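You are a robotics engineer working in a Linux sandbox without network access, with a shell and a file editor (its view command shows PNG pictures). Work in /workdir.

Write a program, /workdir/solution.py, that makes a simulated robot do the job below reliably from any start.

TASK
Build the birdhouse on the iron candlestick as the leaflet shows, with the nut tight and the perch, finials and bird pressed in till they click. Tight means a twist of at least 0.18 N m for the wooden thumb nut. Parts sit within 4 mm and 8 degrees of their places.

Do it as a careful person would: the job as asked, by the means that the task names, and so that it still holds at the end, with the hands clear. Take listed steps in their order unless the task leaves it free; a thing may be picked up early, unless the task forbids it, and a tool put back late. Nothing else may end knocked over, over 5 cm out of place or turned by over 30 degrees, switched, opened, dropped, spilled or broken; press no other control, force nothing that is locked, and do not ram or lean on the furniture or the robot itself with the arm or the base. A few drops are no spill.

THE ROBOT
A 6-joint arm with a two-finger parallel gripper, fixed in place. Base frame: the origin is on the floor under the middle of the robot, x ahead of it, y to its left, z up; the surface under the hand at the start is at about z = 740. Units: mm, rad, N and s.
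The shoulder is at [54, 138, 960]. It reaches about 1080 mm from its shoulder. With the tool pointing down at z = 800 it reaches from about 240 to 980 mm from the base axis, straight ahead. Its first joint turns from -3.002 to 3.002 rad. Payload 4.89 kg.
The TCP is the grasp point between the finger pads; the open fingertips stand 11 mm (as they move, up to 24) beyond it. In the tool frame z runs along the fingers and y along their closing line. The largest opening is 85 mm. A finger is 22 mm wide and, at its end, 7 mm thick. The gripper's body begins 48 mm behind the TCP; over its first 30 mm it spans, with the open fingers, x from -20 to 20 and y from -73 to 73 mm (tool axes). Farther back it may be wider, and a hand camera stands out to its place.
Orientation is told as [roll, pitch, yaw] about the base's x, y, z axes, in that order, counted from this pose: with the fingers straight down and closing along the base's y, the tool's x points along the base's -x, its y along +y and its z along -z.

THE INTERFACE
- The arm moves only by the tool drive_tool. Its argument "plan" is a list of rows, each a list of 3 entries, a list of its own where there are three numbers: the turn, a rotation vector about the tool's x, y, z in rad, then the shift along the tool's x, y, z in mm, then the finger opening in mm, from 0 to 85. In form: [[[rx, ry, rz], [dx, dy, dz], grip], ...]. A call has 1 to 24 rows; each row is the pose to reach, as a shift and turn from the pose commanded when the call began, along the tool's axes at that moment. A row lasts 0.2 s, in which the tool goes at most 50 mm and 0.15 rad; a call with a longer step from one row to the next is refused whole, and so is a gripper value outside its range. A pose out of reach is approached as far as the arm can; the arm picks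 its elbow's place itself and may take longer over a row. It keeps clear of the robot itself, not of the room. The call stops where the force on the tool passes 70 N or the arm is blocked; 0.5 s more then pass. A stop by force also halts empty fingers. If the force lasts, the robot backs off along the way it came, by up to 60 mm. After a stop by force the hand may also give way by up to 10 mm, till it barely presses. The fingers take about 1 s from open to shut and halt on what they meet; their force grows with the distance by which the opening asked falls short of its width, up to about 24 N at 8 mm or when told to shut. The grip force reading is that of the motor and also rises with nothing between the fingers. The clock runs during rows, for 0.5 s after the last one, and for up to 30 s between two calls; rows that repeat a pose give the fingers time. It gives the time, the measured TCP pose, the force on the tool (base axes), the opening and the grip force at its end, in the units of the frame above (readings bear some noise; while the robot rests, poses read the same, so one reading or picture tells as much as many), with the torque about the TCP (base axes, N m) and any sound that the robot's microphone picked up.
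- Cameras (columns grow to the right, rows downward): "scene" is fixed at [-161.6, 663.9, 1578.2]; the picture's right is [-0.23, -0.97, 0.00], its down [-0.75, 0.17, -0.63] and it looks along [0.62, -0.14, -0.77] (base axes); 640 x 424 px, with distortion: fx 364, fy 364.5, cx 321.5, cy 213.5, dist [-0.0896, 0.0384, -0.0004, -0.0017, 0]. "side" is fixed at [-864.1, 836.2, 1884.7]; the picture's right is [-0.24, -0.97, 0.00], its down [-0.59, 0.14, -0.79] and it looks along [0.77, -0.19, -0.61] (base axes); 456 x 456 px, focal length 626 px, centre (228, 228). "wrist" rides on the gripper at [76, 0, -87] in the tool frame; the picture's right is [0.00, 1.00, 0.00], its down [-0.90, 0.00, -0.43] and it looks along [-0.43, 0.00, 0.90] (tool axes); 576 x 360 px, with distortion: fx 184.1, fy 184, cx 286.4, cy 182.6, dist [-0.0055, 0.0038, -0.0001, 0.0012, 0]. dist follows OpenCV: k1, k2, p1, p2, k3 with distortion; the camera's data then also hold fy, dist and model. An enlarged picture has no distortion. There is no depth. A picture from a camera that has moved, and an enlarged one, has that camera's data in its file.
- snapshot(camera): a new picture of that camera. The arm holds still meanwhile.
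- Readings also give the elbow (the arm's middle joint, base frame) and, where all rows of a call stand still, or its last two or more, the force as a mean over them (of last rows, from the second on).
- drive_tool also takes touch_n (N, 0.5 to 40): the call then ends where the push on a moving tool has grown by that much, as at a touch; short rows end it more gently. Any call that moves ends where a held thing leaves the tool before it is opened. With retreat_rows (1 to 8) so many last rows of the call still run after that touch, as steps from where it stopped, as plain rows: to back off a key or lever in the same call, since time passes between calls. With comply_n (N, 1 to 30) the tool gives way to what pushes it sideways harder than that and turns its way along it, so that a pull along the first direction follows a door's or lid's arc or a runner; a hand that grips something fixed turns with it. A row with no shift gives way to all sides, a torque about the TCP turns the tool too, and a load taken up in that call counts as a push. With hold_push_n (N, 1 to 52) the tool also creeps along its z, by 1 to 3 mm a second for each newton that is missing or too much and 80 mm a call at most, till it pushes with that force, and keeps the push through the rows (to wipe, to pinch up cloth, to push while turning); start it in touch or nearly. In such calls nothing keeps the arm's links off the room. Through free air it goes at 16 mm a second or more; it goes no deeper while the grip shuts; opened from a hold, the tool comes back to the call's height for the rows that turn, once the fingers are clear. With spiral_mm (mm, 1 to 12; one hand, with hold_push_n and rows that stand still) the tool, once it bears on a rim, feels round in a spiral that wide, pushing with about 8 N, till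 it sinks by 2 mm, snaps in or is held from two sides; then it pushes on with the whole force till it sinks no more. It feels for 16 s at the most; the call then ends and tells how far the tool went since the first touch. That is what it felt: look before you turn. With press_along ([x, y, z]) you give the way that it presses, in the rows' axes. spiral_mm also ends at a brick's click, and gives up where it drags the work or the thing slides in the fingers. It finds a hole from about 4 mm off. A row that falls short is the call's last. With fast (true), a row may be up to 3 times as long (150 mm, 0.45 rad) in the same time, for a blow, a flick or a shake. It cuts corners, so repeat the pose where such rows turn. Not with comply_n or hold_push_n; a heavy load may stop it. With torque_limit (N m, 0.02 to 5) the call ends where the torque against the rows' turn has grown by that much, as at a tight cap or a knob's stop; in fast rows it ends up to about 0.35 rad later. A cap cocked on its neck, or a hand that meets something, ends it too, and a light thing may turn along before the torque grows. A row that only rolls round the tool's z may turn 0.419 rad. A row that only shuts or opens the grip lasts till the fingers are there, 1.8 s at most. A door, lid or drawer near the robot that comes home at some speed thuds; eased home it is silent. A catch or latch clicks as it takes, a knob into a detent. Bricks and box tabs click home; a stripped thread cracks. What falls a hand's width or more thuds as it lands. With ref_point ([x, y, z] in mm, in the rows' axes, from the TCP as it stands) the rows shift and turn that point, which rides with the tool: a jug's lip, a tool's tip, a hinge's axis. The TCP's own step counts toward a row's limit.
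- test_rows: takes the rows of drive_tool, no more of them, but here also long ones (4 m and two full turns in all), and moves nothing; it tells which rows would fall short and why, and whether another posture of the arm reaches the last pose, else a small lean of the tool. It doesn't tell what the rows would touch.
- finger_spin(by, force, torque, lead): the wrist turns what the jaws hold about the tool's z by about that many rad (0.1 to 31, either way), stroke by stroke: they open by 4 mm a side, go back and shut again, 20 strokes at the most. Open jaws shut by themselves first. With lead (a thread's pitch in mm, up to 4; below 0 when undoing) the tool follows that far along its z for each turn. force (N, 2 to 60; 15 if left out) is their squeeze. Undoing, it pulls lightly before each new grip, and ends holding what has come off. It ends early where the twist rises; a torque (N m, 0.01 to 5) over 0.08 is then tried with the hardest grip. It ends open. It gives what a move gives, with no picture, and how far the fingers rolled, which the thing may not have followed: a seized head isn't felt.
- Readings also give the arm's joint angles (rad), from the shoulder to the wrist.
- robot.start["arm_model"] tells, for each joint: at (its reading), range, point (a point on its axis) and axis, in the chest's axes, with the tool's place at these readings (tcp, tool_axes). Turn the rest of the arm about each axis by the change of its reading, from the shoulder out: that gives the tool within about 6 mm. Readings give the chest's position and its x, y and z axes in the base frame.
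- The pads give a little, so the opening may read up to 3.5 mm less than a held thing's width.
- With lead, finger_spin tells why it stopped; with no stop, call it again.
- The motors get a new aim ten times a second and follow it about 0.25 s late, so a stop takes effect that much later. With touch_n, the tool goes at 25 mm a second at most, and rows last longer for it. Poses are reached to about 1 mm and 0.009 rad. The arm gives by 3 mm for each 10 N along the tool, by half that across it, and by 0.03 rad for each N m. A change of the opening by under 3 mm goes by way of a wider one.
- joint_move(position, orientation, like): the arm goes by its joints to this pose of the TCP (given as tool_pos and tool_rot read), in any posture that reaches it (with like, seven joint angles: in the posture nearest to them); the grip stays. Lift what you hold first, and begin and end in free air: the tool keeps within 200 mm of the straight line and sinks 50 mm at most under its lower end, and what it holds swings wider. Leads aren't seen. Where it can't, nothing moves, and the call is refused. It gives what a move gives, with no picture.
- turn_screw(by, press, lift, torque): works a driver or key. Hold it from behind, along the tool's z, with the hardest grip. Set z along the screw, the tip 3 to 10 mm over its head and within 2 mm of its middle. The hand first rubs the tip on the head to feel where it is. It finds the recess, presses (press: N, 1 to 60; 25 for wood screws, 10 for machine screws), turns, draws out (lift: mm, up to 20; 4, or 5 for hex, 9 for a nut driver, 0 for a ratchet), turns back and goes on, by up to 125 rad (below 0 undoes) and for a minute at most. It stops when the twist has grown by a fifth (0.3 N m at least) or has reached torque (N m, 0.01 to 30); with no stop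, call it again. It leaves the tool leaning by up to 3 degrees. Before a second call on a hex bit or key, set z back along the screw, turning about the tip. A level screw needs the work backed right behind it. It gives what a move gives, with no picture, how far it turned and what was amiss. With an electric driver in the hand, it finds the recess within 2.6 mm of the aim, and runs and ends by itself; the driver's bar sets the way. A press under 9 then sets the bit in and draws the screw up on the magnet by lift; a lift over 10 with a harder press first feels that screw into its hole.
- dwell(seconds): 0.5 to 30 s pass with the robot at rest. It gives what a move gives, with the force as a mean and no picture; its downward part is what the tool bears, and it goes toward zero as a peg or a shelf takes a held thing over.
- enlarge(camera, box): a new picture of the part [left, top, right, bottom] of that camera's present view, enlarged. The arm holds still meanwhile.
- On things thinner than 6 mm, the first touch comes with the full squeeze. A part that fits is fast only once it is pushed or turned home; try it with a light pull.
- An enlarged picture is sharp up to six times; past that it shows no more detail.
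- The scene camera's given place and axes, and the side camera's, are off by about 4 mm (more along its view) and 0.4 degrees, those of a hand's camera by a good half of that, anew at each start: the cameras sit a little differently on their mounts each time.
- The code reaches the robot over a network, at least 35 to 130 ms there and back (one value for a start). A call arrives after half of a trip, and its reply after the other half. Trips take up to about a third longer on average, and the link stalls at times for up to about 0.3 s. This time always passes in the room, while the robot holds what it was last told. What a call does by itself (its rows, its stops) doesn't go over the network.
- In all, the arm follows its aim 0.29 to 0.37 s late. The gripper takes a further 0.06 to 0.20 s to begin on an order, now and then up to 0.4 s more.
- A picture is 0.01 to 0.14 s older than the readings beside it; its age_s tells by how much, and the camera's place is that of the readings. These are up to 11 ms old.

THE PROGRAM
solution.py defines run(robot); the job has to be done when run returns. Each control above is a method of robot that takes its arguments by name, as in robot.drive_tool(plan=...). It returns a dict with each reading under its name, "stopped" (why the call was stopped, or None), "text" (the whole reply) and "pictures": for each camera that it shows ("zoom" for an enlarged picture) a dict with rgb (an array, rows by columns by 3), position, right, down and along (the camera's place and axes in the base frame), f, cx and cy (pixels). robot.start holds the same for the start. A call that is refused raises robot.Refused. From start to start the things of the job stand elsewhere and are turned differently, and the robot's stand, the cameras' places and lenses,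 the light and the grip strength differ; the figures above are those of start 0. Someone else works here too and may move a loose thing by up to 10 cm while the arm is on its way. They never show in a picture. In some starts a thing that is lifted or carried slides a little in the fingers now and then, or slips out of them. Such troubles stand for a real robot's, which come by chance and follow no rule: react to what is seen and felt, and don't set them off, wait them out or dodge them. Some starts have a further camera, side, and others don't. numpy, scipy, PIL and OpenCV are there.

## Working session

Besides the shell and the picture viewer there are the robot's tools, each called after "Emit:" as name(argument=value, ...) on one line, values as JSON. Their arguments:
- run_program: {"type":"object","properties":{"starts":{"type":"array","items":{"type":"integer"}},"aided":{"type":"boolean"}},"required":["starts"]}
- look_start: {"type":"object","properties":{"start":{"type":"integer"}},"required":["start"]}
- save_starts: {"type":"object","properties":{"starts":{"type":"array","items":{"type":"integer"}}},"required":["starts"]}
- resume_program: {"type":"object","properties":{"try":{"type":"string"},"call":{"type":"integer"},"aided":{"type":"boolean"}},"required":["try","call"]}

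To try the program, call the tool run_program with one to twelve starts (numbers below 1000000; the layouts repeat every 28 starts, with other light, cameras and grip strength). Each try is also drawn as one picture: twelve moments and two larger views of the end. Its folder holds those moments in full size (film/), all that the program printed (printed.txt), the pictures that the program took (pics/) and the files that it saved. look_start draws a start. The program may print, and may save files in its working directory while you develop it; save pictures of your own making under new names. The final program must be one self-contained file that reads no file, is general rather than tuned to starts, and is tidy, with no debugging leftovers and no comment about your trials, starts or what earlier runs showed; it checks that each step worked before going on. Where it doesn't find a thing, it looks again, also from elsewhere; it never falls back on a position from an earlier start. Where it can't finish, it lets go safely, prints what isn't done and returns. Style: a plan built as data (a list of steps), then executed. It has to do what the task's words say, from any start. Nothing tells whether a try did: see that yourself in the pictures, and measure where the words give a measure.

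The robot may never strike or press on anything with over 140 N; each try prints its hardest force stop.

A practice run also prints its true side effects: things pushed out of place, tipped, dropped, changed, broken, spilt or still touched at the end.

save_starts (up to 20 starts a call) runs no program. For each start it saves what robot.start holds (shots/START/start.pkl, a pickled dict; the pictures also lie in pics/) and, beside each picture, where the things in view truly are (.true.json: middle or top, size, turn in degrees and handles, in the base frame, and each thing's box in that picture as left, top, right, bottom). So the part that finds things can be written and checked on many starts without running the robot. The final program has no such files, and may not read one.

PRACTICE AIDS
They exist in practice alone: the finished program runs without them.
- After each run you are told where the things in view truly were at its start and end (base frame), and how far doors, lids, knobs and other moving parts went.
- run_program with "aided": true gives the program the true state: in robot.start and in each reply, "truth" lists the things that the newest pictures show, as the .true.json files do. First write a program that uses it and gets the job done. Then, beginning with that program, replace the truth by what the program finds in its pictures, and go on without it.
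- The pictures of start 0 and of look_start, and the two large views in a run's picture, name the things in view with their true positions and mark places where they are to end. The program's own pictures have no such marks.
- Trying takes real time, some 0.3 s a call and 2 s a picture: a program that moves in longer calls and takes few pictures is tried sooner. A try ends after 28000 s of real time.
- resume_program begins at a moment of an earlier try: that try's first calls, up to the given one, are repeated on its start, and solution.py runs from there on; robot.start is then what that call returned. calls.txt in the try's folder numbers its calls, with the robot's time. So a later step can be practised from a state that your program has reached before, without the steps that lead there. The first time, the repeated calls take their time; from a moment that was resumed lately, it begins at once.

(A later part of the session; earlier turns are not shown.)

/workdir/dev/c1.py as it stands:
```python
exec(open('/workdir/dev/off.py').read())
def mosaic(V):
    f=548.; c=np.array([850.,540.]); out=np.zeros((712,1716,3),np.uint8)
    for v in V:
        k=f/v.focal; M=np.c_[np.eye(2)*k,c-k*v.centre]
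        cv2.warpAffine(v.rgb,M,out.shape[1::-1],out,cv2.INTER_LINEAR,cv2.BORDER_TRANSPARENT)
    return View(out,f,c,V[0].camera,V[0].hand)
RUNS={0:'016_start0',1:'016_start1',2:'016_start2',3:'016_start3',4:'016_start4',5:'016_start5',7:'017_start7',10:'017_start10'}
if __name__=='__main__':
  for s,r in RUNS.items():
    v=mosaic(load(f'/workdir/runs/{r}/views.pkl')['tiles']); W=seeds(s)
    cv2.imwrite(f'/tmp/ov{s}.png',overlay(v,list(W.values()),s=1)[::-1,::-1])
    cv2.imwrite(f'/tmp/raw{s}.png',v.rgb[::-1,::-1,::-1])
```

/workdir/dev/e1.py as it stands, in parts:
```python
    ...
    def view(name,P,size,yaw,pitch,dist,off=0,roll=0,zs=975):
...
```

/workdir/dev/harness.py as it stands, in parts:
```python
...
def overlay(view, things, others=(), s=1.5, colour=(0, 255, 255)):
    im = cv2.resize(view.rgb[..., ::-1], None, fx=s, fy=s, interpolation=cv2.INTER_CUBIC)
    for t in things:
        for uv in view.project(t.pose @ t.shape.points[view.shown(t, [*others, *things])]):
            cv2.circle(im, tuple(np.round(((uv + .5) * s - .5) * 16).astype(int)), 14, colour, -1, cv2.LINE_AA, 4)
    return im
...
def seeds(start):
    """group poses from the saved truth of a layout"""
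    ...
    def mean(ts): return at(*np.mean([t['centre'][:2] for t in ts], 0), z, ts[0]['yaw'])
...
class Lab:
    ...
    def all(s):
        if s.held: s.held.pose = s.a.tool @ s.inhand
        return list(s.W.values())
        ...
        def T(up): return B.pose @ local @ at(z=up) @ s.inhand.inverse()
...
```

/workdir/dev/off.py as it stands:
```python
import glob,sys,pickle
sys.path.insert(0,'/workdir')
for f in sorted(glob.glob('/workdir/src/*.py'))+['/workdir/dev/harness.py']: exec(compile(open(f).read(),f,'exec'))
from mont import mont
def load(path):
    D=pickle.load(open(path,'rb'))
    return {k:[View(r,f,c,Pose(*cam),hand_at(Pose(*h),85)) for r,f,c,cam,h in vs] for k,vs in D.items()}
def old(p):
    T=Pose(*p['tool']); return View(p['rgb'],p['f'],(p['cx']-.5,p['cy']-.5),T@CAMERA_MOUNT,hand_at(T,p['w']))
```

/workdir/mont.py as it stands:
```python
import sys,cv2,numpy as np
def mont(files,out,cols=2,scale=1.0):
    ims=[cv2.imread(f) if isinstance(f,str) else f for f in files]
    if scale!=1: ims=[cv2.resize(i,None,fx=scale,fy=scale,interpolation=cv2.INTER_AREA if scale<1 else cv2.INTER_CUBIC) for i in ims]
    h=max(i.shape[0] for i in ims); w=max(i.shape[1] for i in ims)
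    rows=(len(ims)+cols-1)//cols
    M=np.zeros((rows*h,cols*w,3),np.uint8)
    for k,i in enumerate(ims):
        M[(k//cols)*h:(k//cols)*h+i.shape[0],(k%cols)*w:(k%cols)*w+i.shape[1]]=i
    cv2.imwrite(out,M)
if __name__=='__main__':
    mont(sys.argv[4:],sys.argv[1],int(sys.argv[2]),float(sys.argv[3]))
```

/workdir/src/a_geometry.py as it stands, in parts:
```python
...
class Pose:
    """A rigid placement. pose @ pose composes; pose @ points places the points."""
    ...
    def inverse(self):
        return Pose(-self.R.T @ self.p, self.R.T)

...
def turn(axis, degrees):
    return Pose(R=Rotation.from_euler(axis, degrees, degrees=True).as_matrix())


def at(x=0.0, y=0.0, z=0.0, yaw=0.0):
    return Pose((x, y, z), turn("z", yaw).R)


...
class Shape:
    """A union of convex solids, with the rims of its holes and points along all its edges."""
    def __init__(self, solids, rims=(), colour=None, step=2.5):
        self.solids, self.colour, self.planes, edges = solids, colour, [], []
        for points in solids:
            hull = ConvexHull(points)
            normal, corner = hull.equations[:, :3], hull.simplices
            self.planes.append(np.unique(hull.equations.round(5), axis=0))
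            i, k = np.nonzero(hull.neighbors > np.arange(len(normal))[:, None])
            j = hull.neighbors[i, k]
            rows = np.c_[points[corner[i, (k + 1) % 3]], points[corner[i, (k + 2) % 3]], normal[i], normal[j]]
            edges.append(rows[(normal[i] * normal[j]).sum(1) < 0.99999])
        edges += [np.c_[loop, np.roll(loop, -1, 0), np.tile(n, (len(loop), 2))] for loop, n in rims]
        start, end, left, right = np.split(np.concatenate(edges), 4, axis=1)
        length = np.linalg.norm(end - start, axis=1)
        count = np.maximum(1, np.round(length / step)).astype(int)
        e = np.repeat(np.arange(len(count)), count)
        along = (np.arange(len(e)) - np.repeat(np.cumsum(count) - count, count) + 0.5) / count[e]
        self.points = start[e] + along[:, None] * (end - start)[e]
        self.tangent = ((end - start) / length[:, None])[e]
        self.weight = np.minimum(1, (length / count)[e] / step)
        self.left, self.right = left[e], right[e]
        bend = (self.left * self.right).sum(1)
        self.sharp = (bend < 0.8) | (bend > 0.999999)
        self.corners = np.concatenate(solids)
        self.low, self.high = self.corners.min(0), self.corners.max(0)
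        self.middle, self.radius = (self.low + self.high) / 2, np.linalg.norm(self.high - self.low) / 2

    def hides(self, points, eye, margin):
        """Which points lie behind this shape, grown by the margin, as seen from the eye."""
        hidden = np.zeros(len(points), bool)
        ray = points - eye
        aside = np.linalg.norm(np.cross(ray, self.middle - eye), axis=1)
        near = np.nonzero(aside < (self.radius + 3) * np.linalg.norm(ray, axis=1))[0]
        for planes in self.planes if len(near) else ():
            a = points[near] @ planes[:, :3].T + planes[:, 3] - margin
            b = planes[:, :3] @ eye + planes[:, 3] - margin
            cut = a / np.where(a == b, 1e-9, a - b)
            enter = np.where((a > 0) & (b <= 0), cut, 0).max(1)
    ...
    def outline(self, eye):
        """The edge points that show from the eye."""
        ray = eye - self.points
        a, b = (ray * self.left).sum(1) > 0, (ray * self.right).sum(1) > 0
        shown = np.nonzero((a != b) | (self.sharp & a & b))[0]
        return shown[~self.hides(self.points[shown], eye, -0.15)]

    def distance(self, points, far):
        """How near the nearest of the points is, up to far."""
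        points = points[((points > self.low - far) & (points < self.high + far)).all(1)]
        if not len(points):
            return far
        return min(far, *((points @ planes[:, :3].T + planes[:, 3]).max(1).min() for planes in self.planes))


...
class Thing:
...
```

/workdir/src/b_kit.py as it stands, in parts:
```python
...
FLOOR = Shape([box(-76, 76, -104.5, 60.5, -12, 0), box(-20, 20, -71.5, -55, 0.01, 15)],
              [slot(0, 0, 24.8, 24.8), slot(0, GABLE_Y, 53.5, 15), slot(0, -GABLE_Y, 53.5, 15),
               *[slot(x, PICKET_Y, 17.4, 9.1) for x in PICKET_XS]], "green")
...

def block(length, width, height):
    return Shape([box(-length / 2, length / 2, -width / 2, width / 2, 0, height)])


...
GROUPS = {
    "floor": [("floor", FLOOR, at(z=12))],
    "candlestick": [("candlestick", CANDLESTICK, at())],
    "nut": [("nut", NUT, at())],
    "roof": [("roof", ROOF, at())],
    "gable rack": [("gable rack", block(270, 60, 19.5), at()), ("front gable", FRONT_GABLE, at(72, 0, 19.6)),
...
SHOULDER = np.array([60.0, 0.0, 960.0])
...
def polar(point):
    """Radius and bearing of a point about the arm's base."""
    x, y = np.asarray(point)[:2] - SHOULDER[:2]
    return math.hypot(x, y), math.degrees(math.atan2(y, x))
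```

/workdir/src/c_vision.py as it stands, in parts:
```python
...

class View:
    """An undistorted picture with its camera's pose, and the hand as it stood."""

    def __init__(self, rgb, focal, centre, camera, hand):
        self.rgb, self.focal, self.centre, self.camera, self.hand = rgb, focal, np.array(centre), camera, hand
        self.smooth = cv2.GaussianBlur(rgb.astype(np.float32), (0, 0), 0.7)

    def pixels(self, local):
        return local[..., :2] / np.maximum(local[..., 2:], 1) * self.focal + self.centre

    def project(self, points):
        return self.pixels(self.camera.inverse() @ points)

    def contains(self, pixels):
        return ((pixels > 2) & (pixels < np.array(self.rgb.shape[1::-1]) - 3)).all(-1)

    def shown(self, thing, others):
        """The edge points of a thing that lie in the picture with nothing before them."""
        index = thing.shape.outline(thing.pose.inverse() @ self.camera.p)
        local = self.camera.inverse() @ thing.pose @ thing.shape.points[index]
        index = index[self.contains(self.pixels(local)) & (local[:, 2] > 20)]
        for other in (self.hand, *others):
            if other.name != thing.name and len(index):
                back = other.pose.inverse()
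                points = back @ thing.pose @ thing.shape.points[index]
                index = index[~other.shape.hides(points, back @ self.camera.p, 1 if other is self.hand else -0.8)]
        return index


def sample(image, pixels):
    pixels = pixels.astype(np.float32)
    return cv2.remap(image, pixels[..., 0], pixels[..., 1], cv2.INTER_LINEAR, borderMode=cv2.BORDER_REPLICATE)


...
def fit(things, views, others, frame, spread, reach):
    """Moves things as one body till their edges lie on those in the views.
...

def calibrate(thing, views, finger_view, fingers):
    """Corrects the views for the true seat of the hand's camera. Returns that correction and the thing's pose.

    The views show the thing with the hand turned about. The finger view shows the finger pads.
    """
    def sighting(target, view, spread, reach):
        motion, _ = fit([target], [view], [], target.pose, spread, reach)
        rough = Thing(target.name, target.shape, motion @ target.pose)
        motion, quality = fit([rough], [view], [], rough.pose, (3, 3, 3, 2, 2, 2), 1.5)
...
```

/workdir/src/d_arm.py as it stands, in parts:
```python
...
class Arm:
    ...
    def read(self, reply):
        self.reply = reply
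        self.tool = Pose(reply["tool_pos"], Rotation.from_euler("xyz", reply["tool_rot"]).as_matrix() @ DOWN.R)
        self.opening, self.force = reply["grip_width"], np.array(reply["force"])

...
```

View /tmp/m1.png

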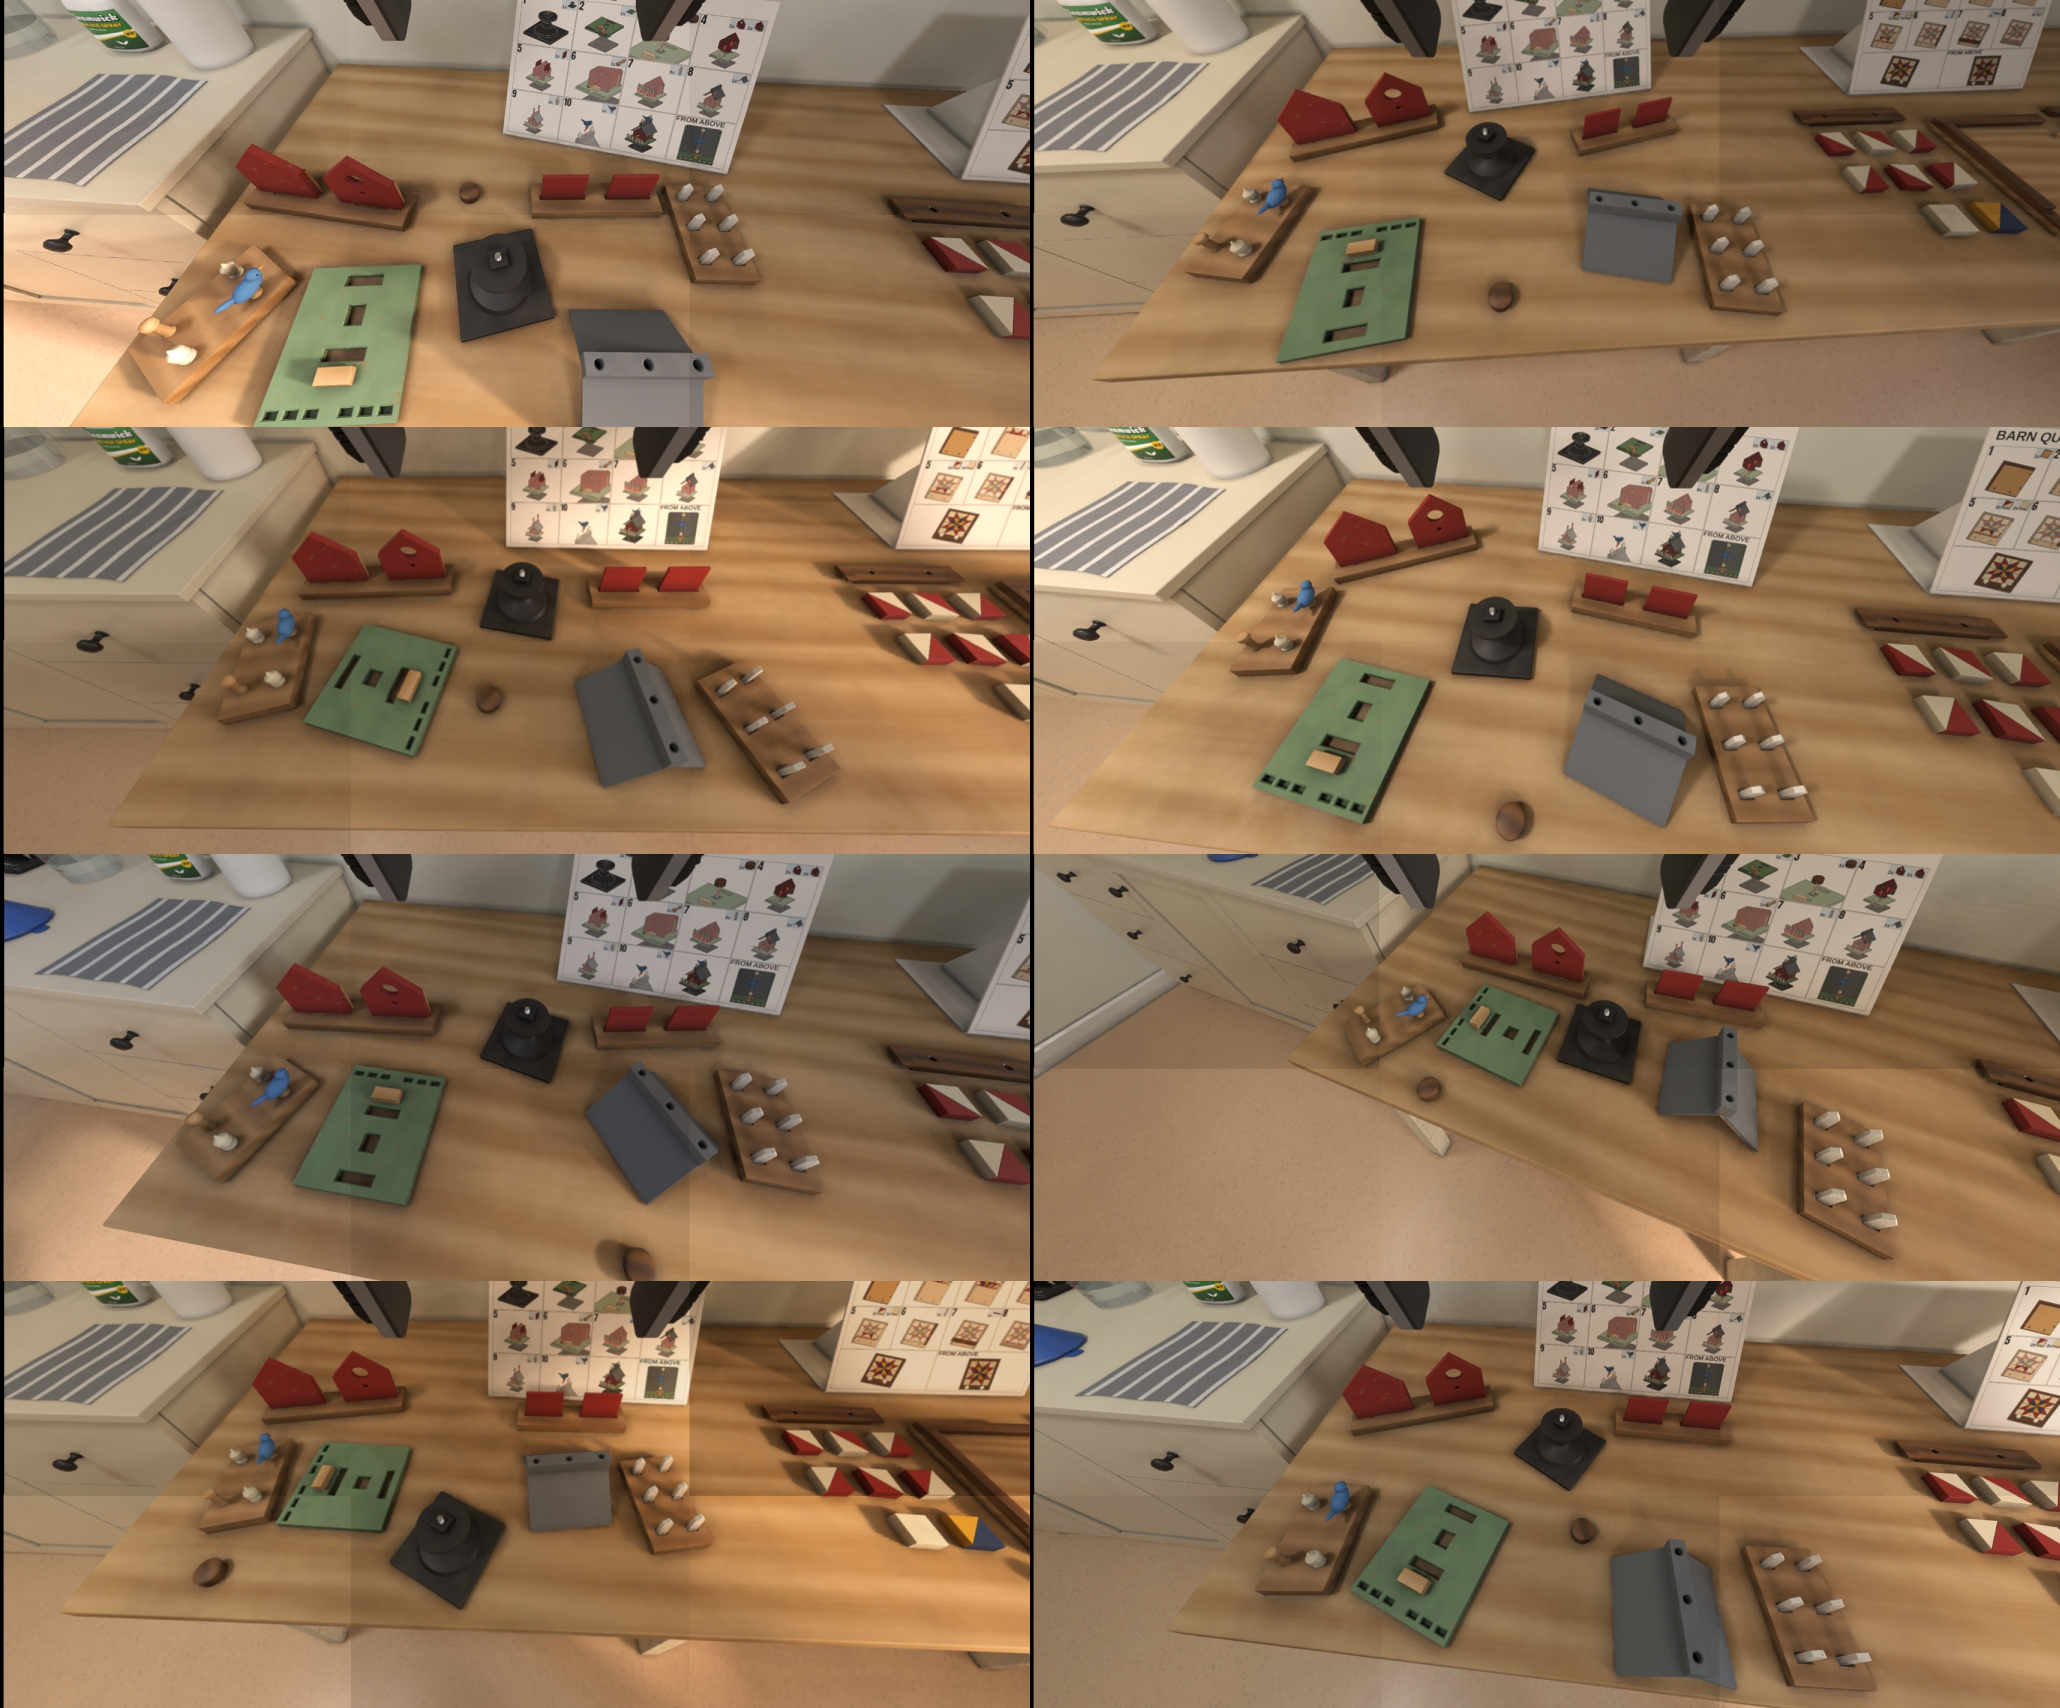

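```bash
cd /workdir && cat > dev/c2.py <<'E'
__name__='x'
exec(open('/workdir/dev/c1.py').read())
def tone(rgb):
    l=np.log(rgb.astype(np.float32)+6); return np.stack([l[...,0]-l[...,1],l[...,2]-l[...,1],l.mean(-1)],-1)
rng=np.random.default_rng(0)
def inner(shape,n=200):
    p=rng.uniform(shape.low,shape.high,(n*30,3)); ok=np.zeros(len(p),bool)
    for pl in shape.planes: ok|=(p@pl[:,:3].T+pl[:,3]).max(1)<-2
    return p[ok][:n]
rows={}
for s,r in RUNS.items():
    v=mosaic(load(f'/workdir/runs/{r}/views.pkl')['tiles']); W=seeds(s); T=tone(v.smooth)
    az=polar(v.camera.p+v.camera.R[:,2]*500)[1]
    g=np.array([SHOULDER*[1,1,0]+turn('z',az+a)@[r,0,740] for a in range(-25,26,2) for r in range(600,950,10)])
    uv=v.project(g); uv=uv[v.contains(uv)]; ref=np.median(sample(T,uv[None])[0],0); print(s,'table',ref,np.percentile(sample(T,uv[None])[0]-ref,[25,75],axis=0).ravel())
    for n,t in W.items():
        uv=v.project(t.pose@inner(t.shape)); uv=uv[v.contains(uv)]
        c=sample(T,uv[None])[0]
        rows.setdefault(n.rstrip(' 0123456789'),[]).append((s,np.median(c,0),ref,np.percentile(c,75,0)-np.percentile(c,25,0)))
for n,R in rows.items():
    A=np.array([c for s,c,ref,q in R]); B=np.array([c-ref for s,c,ref,q in R]); Q=np.array([q for *_,q in R])
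    print(f'{n:12s} abs',np.median(A,0),A.std(0),' rel',np.median(B,0),B.std(0),' iqr',np.median(Q,0))
E
python3 dev/c2.py
```

```text
0 table [ 0.26 -0.34  4.7 ] [-0.05 -0.03 -0.29  0.04  0.09  0.13]
1 table [ 0.26 -0.37  4.63] [-0.04 -0.03 -0.15  0.02  0.04  0.1 ]
2 table [ 0.29 -0.39  4.49] [-0.13 -0.05 -0.23  0.05  0.07  0.12]
3 table [ 0.25 -0.37  4.77] [-0.03 -0.03 -0.22  0.03  0.06  0.1 ]
4 table [ 0.25 -0.31  4.38] [-0.17 -0.04 -0.22  0.03  0.08  0.14]
5 table [ 0.25 -0.37  4.52] [-0.13 -0.03 -0.24  0.03  0.11  0.19]
7 table [ 0.31 -0.44  4.54] [-0.12 -0.05 -0.13  0.04  0.09  0.12]
10 table [ 0.25 -0.36  4.56] [-0.04 -0.03 -0.18  0.03  0.06  0.1 ]
floor        abs [-0.13 -0.31  4.53] [0.02 0.02 0.16]  rel [-0.39  0.05  0.01] [0.02 0.02 0.08]  iqr [0.02 0.02 0.12]
candlestick  abs [ 0.1  -0.1   3.76] [0.01 0.03 0.14]  rel [-0.16  0.27 -0.79] [0.02 0.02 0.07]  iqr [0.03 0.03 0.19]
nut          abs [ 0.33 -0.31  4.27] [0.01 0.03 0.12]  rel [ 0.07  0.05 -0.34] [0.02 0.03 0.13]  iqr [0.05 0.08 0.18]
roof         abs [ 0.03 -0.04  4.49] [0.03 0.04 0.15]  rel [-0.23  0.32 -0.08] [0.02 0.02 0.08]  iqr [0.02 0.02 0.21]
gable rack   abs [ 0.35 -0.37  4.06] [0.03 0.04 0.06]  rel [ 0.09  0.   -0.5 ] [0.02 0.01 0.1 ]  iqr [0.56 0.18 0.45]
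front gable  abs [ 0.99 -0.19  3.92] [0.04 0.05 0.07]  rel [ 0.74  0.18 -0.69] [0.02 0.01 0.11]  iqr [0.05 0.03 0.11]
back gable   abs [ 0.99 -0.18  3.99] [0.03 0.04 0.07]  rel [ 0.73  0.2  -0.59] [0.02 0.02 0.1 ]  iqr [0.05 0.03 0.06]
wall rack    abs [ 0.35 -0.4   4.27] [0.05 0.06 0.1 ]  rel [ 0.09 -0.03 -0.33] [0.03 0.03 0.1 ]  iqr [0.33 0.12 0.4 ]
wall         abs [ 0.98 -0.17  4.01] [0.07 0.06 0.11]  rel [ 0.72  0.2  -0.62] [0.05 0.03 0.16]  iqr [0.1  0.03 0.12]
picket rack  abs [ 0.31 -0.38  4.47] [0.03 0.06 0.08]  rel [ 0.05 -0.02 -0.08] [0.02 0.02 0.09]  iqr [0.03 0.06 0.2 ]
picket       abs [ 0.12 -0.16  4.85] [0.04 0.05 0.19]  rel [-0.14  0.23  0.26] [0.04 0.04 0.16]  iqr [0.02 0.02 0.36]
tray         abs [ 0.3  -0.39  4.48] [0.02 0.04 0.17]  rel [ 0.03 -0.01 -0.03] [0.02 0.03 0.1 ]  iqr [0.03 0.05 0.24]
perch        abs [ 0.29 -0.41  4.6 ] [0.02 0.04 0.19]  rel [ 0.02 -0.03  0.07] [0.02 0.02 0.16]  iqr [0.05 0.06 0.33]
finial       abs [ 0.12 -0.19  4.88] [0.04 0.04 0.23]  rel [-0.16  0.19  0.25] [0.04 0.03 0.24]  iqr [0.03 0.03 0.29]
bird         abs [-0.32  0.27  4.61] [0.03 0.04 0.18]  rel [-0.6   0.65  0.05] [0.03 0.03 0.16]  iqr [0.02 0.02 0.17]
```

```bash
cd /workdir && cat > dev/c3.py <<'E'
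__name__='x'
exec(open('/workdir/dev/c1.py').read())
# bottom corners of the leaflet, read from the montage (x,y in montage px, cell col,row)
P={0:((503,133),(727,172),0,0),1:((1468,111),(1652,88),1,0),2:((506,546),(708,549),0,1),3:((1538,551),(1752,585),1,1),4:((556,979),(780,1014),0,2),5:((1643,966),(1873,1014),1,2),7:((488,1396),(689,1404),0,3),10:((1534,1385),(1734,1401),1,3)}
for s,(a,b,c,r) in P.items():
    v=mosaic(load(f'/workdir/runs/{RUNS[s]}/views.pkl')['tiles']); W=seeds(s); out=[]
    for x,y in(a,b):
        u=np.array([1715-(x-1030*c-2)/.6,711-(y-427*r)/.6]); d=v.camera.R@np.r_[(u-v.centre)/v.focal,1]; out.append(v.camera.p+d*(742-v.camera.p[2])/d[2])
    L=W['wall rack'].pose.inverse()@np.array(out); G=W['gable rack'].pose.inverse()@np.array(out)
    print(s,'width %.0f'%np.linalg.norm(out[0]-out[1]),'in wall rack',L[:,:2].ravel(),'in gable rack',G[0,:2],'r',polar(out[0]),polar(out[1]))
    if s==0: B=out
import json
for cam in('scene','side'):
    c=json.load(open(f'/workdir/start0/pics/000_{cam}.json')); print(c)
im=cv2.imread('/workdir/shots/0/pics/000_scene.png'); cv2.imwrite('/tmp/m1.png',cv2.resize(im[30:210,180:400],None,fx=5,fy=5,interpolation=cv2.INTER_CUBIC)); print(B)
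E
python3 dev/c3.py
```

```text
0 width 426 in wall rack [-158.94  159.14  256.2    63.97] in gable rack [251.96 196.15] r (909.3656439919905, 51.06749226083959) (898.9602717821414, 23.829701098494745)
1 width 424 in wall rack [-303.9   149.09  118.57  109.09] in gable rack [194.56  -3.44] r (990.7705474718565, 52.780681712745945) (1076.536060198748, 29.56540264936861)
2 width 428 in wall rack [-263.65  128.47  163.83  115.44] in gable rack [236.19  90.77] r (951.4280252000797, 47.06448631364236) (1023.8276707826188, 22.405290495702904)
3 width 420 in wall rack [-202.78   91.06  216.53  107.29] in gable rack [248.56 -82.54] r (933.913775102125, 51.76547302627907) (929.8705233384931, 25.743683393855697)
4 width 427 in wall rack [-160.96  141.94  254.74   44.07] in gable rack [354.03 126.  ] r (935.0619964039998, 48.32650858442331) (975.4305420105114, 22.60437488981465)
5 width 429 in wall rack [-117.31   83.88  311.34   58.91] in gable rack [230.54  98.64] r (989.2869483377281, 53.23484766096915) (1039.5230439781587, 28.960817435257933)
7 width 425 in wall rack [-176.75   62.33  248.26   52.99] in gable rack [305.93  -7.54] r (965.6515120031074, 51.19870696358715) (1003.3070374761319, 26.356475708794115)
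10 width 428 in wall rack [-289.51   92.75  138.28   91.62] in gable rack [221.44  30.04] r (994.5581219251965, 52.56142886557027) (1021.4029970395678, 28.105231926057407)
{'position': [-161.6, 663.9, 1578.2], 'right': [-0.2258, -0.9742, 0.0], 'down': [-0.7547, 0.1749, -0.6323], 'along': [0.616, -0.1428, -0.7747], 'f': 364.0, 'cx': 321.5, 'cy': 213.5, 'fy': 364.5, 'dist': [-0.0896, 0.0384, -0.0004, -0.0017, 0], 'model': 'radial', 'age_s': 0.03}
{'position': [-864.1, 836.2, 1884.7], 'right': [-0.237, -0.9715, 0.0], 'down': [-0.5914, 0.1443, -0.7933], 'along': [0.7707, -0.188, -0.6088], 'f': 626.4, 'cx': 228.0, 'cy': 228.0, 'age_s': 0.027}
[array([631.45, 707.38, 742.  ]), array([882.32, 363.2 , 742.  ])]
```

View /tmp/m1.png

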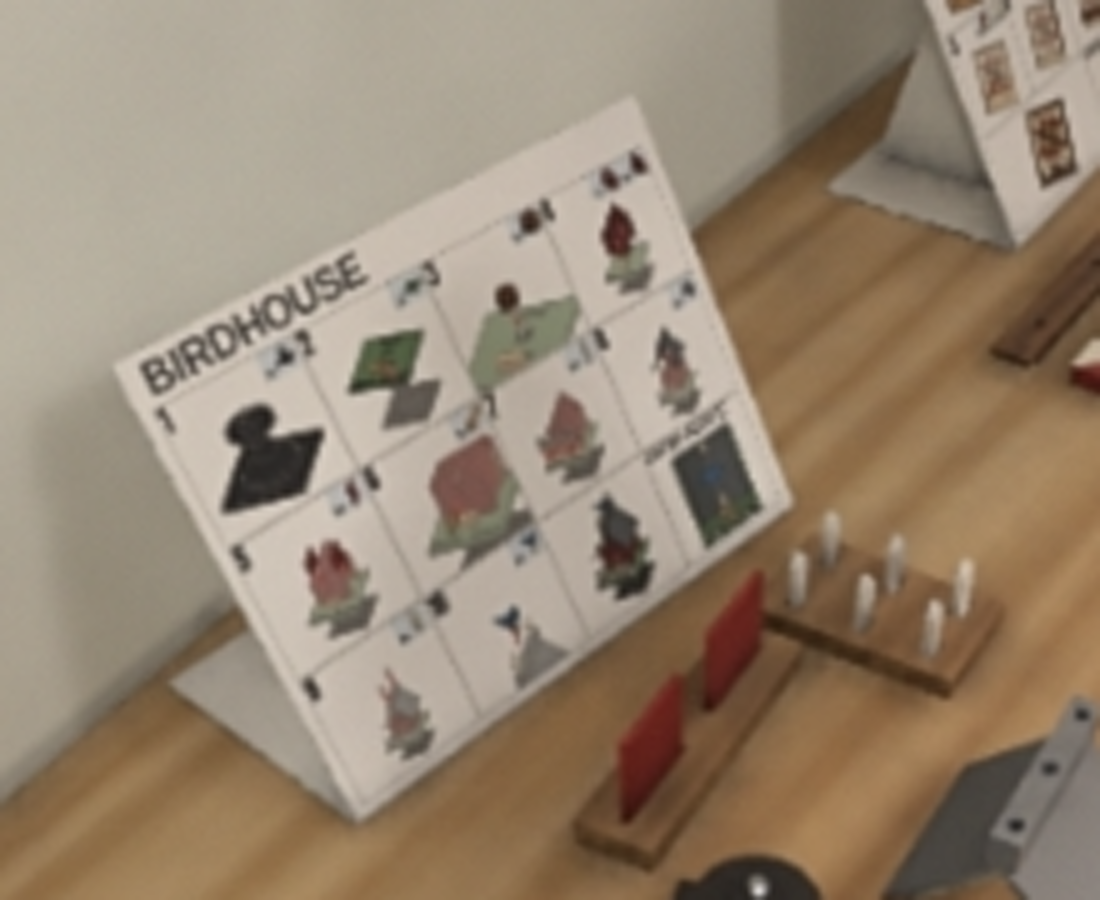

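```bash
cd /workdir && cat > /tmp/t.py <<'E'
exec(open('/workdir/dev/off.py').read())
import json
c=json.load(open('/workdir/shots/0/pics/000_scene.json')); R=np.array([c['right'],c['down'],c['along']]).T; p=np.array(c['position'])
K=np.array([[c['f'],0,c['cx']],[0,c['fy'],c['cy']],[0,0,1]])
uv=np.array([(357,822),(795,502),(113,367),(632,95),(168,685)])/5+[180,30]
def f(x):
    P=at(x[0],x[1],740,x[2]); w,d,h,b=x[3:]
    pts=P@np.array([(-w/2,0,0),(w/2,0,0),(-w/2,d,h),(w/2,d,h),(-w/2,b,0)])
    l=(pts-p)@R
    return (cv2.projectPoints(l,np.zeros(3),np.zeros(3),K,np.array(c['dist']))[0][:,0]-uv).ravel()
r=least_squares(f,[750,530,-54,425,100,300,200]); print(r.x,r.fun)
E
python3 /tmp/t.py
```

```text
[750.53 531.85 -54.61 422.32 148.99 263.05 190.83] [ 0.25  0.09 -0.43  0.2  -0.44  0.46  0.3  -0.37  0.35 -0.48]
```

```bash
cd /workdir && python3 - <<'E'
import re
p='src/a_geometry.py'; s=open(p).read()
s=s.replace('''        self.middle, self.radius = (self.low + self.high) / 2, np.linalg.norm(self.high - self.low) / 2
''','''        self.middle, self.radius = (self.low + self.high) / 2, np.linalg.norm(self.high - self.low) / 2

    @functools.cached_property
    def inner(self):
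        """Points spread evenly through the shape."""
        points = np.random.default_rng(0).uniform(self.low, self.high, (3000, 3))
        return points[self.depths(points) < -1.5][:60]

    def depths(self, points):
        """How far outside each point lies."""
        return np.min([(points @ planes[:, :3].T + planes[:, 3]).max(1) for planes in self.planes], axis=0)
''')
s=s.replace('''        if not len(points):
            return far
        return min(far, *((points @ planes[:, :3].T + planes[:, 3]).max(1).min() for planes in self.planes))
''','''        return self.depths(points).min(initial=far)
''')
open(p,'w').write(s)
p='src/b_kit.py'; s=open(p).read()
s=s.replace('''

def block(''','''LEAFLET = Shape([np.array([(x, y, z) for x in (-211, 211) for y, z in ((0, 0), (149, 263), (191, 0))])], colour="white")


def block(''',1)
s=s.replace('''    "floor": [("floor", FLOOR, at(z=12))],
''','''    "floor": [("floor", FLOOR, at(z=12))],
    "leaflet": [("leaflet", LEAFLET, at())],
''')
open(p,'w').write(s)
p='src/c_vision.py'; s=open(p).read()
s=s.replace('''class View:
''','''# log(red / green), log(blue / green) and log brightness: of the table's wood, and of each colour against the wood.
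WOOD = (0.27, -0.37, 4.6)
TONES = {"green": (-0.39, 0.05, 0.0), "black": (-0.16, 0.27, -0.8), "brown": (0.07, 0.05, -0.35),
         "grey": (-0.23, 0.32, -0.1), "red": (0.73, 0.19, -0.6), "white": (-0.15, 0.21, 0.25),
         "pine": (0.02, -0.03, 0.1), "blue": (-0.6, 0.65, 0.05)}


class View:
''',1)
s=s.replace('''    def shown(self, thing, others):
        """The edge points of a thing that lie in the picture with nothing before them."""
        index = thing.shape.outline(thing.pose.inverse() @ self.camera.p)
        local = self.camera.inverse() @ thing.pose @ thing.shape.points[index]
        index = index[self.contains(self.pixels(local)) & (local[:, 2] > 20)]
        for other in (self.hand, *others):
            if other.name != thing.name and len(index):
                back = other.pose.inverse()
                points = back @ thing.pose @ thing.shape.points[index]
                index = index[~other.shape.hides(points, back @ self.camera.p, 1 if other is self.hand else -0.8)]
        return index
''','''    def in_sight(self, points, others):
        """Which points lie in the picture with nothing before them."""
        local = self.camera.inverse() @ points
        seen = self.contains(self.pixels(local)) & (local[:, 2] > 20)
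        for other in (self.hand, *others):
            back = other.pose.inverse()
            seen[seen] = ~other.shape.hides(back @ points[seen], back @ self.camera.p, 1 if other is self.hand else -0.8)
        return seen

    def shown(self, thing, others):
        """The edge points of a thing that are in sight."""
        index = thing.shape.outline(thing.pose.inverse() @ self.camera.p)
        return index[self.in_sight(thing.pose @ thing.shape.points[index], [o for o in others if o.name != thing.name])]

    @functools.cached_property
    def tones(self):
        red, green, blue = np.moveaxis(np.log(self.smooth + 6), 2, 0)
        tones = np.stack([red - green, blue - green, (red + green + blue) / 3], axis=2)
        some = tones[::4, ::4].reshape(-1, 3)
        wood = some[(abs(some - WOOD) < (0.12, 0.15, 0.8)).all(1)]
        return tones - np.float32(np.median(wood, axis=0) if len(wood) > 0.1 * len(some) else WOOD)

    def likeness(self, colour):
        """How well each pixel fits a colour, from 0 to 1."""
        tone = np.float32(TONES[colour])
        doubt = np.float32([0.06 + 0.2 * np.hypot(*tone[:2])] * 2 + [0.4])
        return np.exp(-(((self.tones - tone) / doubt) ** 2).sum(2) / 2)

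    def coloured(self, things, others):
        """How well the picture shows the colours of the things where they are thought to be."""
        values = []
        for thing in (t for t in things if t.shape.colour):
            points = thing.pose @ thing.shape.inner
            points = points[self.in_sight(points, [o for o in (*things, *others) if o.name != thing.name])]
            values += list(lookup(self.likeness(thing.shape.colour), self.project(points)))
        return np.mean(values) if values else 0.0

    @functools.cached_property
    def edge_maps(self):
        """For each of eight directions, how clearly an edge runs that way near each pixel."""
        dx, dy = (cv2.Sobel(self.smooth, -1, *order, scale=0.25) for order in ((1, 0), (0, 1)))
        xx, yy, xy = (dx * dx).sum(2), (dy * dy).sum(2), (dx * dy).sum(2)
        strength, across = (xx + yy) / (xx + yy + 150), np.arctan2(2 * xy, xx - yy) / 2
        maps = [strength * np.sin(across - k * math.pi / 8) ** 12 for k in range(8)]
        return np.array([cv2.blur(cv2.dilate(m, np.ones((7, 7))), (3, 3)) for m in maps])


def lookup(image, pixels, *layer):
    """The values of an image at the nearest pixels, 0 outside it."""
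    column, row = np.moveaxis(np.rint(pixels).astype(int), -1, 0)
    inside = (column >= 0) & (row >= 0) & (column < image.shape[-1]) & (row < image.shape[-2])
    return image[(*layer, row * inside, column * inside)] * inside
''')
s=s.replace('''def calibrate(''','''def guesses(view, things, others, count):
    """Slides and turns things as one body over the table. Returns the motions that suit colours and edges best."""
    painted = [t for t in things if t.shape.colour]
    key = max(painted, key=lambda t: t.shape.radius)
    maps = {colour: view.likeness(colour) for colour in {t.shape.colour for t in painted}}
    anchor = key.pose @ key.shape.inner[np.argmin(np.linalg.norm(key.shape.inner - key.shape.middle, axis=1))]
    step = np.clip(key.shape.radius / 8, 4, 12)
    spots = np.array([(x, y, anchor[2]) for x in np.arange(-400, 1300, step) for y in np.arange(-400, 1300, step)])
    spots = spots[(np.hypot(*spots.T[:2]) < 1300) & (lookup(maps[key.shape.colour], view.project(spots)) > 0.3)]
    spots = spots[view.in_sight(spots, others)]

    def gather(field, rotate=False):
        rows = np.concatenate([getattr(t.shape, field) @ t.pose.R.T + (0 if rotate else t.pose.p - anchor) for t in things])
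        return rows[np.random.default_rng(0).choice(len(weight), 400, p=weight / weight.sum())]

    weight = np.concatenate([t.shape.weight * (1 if t.shape.colour else 0.3) for t in things])
    points, tangent, left, right = gather("points"), *(gather(f, True) for f in ("tangent", "left", "right"))
    sharp = ((left * right).sum(1) < 0.8) | ((left * right).sum(1) > 0.999999)
    found = []
    for yaw in range(0, 360, 10):
        spin = turn("z", yaw)
        colour = np.mean([lookup(maps[t.shape.colour], view.project(
            spots[:, None] + spin @ (t.pose @ t.shape.inner[:120 // (1 + len(painted))] - anchor))).mean(1)
            for t in painted], axis=0)
        for chunk in np.array_split(np.nonzero(colour > 0.25)[0], 1 + len(spots) // 2000):
            placed = spots[chunk, None] + spin @ points
            a, b = (((view.camera.p - placed) * (spin @ side)).sum(2) > 0 for side in (left, right))
            facing = (a != b) | (sharp & a & b)
            pixels = view.project(placed)
            dx, dy = np.moveaxis(view.project(placed + spin @ tangent) - pixels, 2, 0)
            layer = np.rint(np.arctan2(dy, dx) * 8 / np.pi).astype(int) % 8
            edges = (lookup(view.edge_maps, pixels, layer) * facing).sum(1) / (1 + facing.sum(1))
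            score = edges * np.sqrt(colour[chunk])
            found += [(score[i], at(*spots[chunk[i]], yaw) @ Pose(-anchor)) for i in np.argsort(-score)[:40]]
    best, corners = [], key.corners()
    for score, motion in sorted(found, key=lambda f: -f[0]):
        if len(best) < count and all(abs(motion @ corners - m @ corners).max() > 4 * step for _, m in best):
            best.append((score, motion))
    return best


def calibrate(''')
open(p,'w').write(s)
E
cat > dev/c4.py <<'E'
__name__='x'
exec(open('/workdir/dev/c1.py').read())
for s,r in RUNS.items():
    v=mosaic(load(f'/workdir/runs/{r}/views.pkl')['tiles']); W=seeds(s); known=[]
    for g,members in GROUPS.items():
        t0=_time.time(); T=[Thing(n,sh,at(z=740)@p) for n,sh,p in members]; res=[]
        G=guesses(v,T,known,8); t1=_time.time()
        for sc,m in G:
            U=[Thing(t.name,t.shape,m@t.pose) for t in T]
            m2,q=fit(U,[v],known,U[0].pose,(20,20,3,.3,.3,10),8)
            for t in U: t.pose=m2@t.pose
            c=v.coloured(U,known)
            e=np.linalg.norm(U[0].pose.p-W[U[0].name].pose.p) if U[0].name in W else -1
            y=(W[U[0].name].pose.inverse()@U[0].pose).yaw() if U[0].name in W else U[0].pose.yaw()
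            res.append((q*c**.5,sc,q,c,e,y,U))
        res.sort(key=lambda r:-r[0]); b=res[0]; known+=b[-1]
        o=[r for r in res if np.linalg.norm(r[-1][0].pose.p-b[-1][0].pose.p)>20]
        print(s,f'{g:12s} t{t1-t0:.1f}+{_time.time()-t1:.1f} best f{b[0]:.2f} sc{b[1]:.2f} q{b[2]:.2f} c{b[3]:.2f} err{b[4]:.0f} yaw{b[5]:.0f}','| other f%.2f sc%.2f q%.2f c%.2f'%o[0][:4] if o else '')
    cv2.imwrite(f'/tmp/ov{s}.png',overlay(v,known,s=1)[::-1,::-1])
E
python3 dev/c4.py
```

```text
Still running in the background as job /tmp/bash_jobs.1000/84ec2bc93d87 (pid 2798).
```

```bash
cat /tmp/bash_jobs.1000/84ec2bc93d87/stdout /tmp/bash_jobs.1000/84ec2bc93d87/stderr; kill -- -$(cat /tmp/bash_jobs.1000/84ec2bc93d87/pid)
```

```text
(no output)
```

```bash
cd /workdir && timeout 150 python3 -u dev/c4.py
```

```text
0 floor        t1.4+0.4 best f0.59 sc0.66 q0.67 c0.76 err4 yaw-0 | other f0.37 sc0.39 q0.42 c0.75
0 leaflet      t6.8+0.4 best f0.50 sc0.38 q0.78 c0.40 err-1 yaw-53 | other f0.30 sc0.34 q0.41 c0.53
0 candlestick  t0.3+0.4 best f0.63 sc0.44 q0.67 c0.90 err5 yaw90 
0 nut          t35.7+0.3 best f0.60 sc0.75 q0.71 c0.70 err6 yaw31 
0 roof         t3.3+0.4 best f0.37 sc0.53 q0.42 c0.78 err1020 yaw82 | other f0.35 sc0.52 q0.39 c0.81
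0 gable rack   t0.2+0.8 best f0.78 sc0.44 q0.83 c0.88 err6 yaw-1 | other f0.29 sc0.22 q0.43 c0.45
0 wall rack    t0.3+0.6 best f0.50 sc0.66 q0.53 c0.87 err5 yaw0 | other f0.27 sc0.32 q0.33 c0.65
0 picket rack  t32.1+1.7 best f0.78 sc0.64 q0.88 c0.80 err4 yaw-0 | other f0.30 sc0.50 q0.40 c0.56
0 tray         t0.2+1.2 best f0.39 sc0.45 q0.60 c0.43 err5 yaw-1 | other f0.19 sc0.31 q0.31 c0.40
1 floor        t1.2+0.4 best f0.62 sc0.67 q0.73 c0.73 err4 yaw-0 | other f0.44 sc0.46 q0.48 c0.84
1 leaflet      t4.4+0.3 best f0.76 sc0.38 q0.99 c0.58 err-1 yaw-37 | other f0.57 sc0.31 q0.69 c0.70
1 candlestick  t0.3+0.4 best f0.55 sc0.54 q0.63 c0.78 err7 yaw-90 | other f0.13 sc0.25 q0.29 c0.19
1 nut          t39.0+0.3 best f0.46 sc0.67 q0.54 c0.74 err3 yaw77 | other f0.20 sc0.45 q0.38 c0.27
1 roof         t1.2+0.4 best f0.80 sc0.52 q0.85 c0.89 err2 yaw0 | other f0.34 sc0.45 q0.43 c0.60
1 gable rack   t0.3+0.7 best f0.71 sc0.42 q0.81 c0.78 err4 yaw-0 | other f0.19 sc0.23 q0.32 c0.34
1 wall rack    t0.4+0.6 best f0.40 sc0.52 q0.47 c0.73 err6 yaw1 | other f0.26 sc0.33 q0.30 c0.76
```

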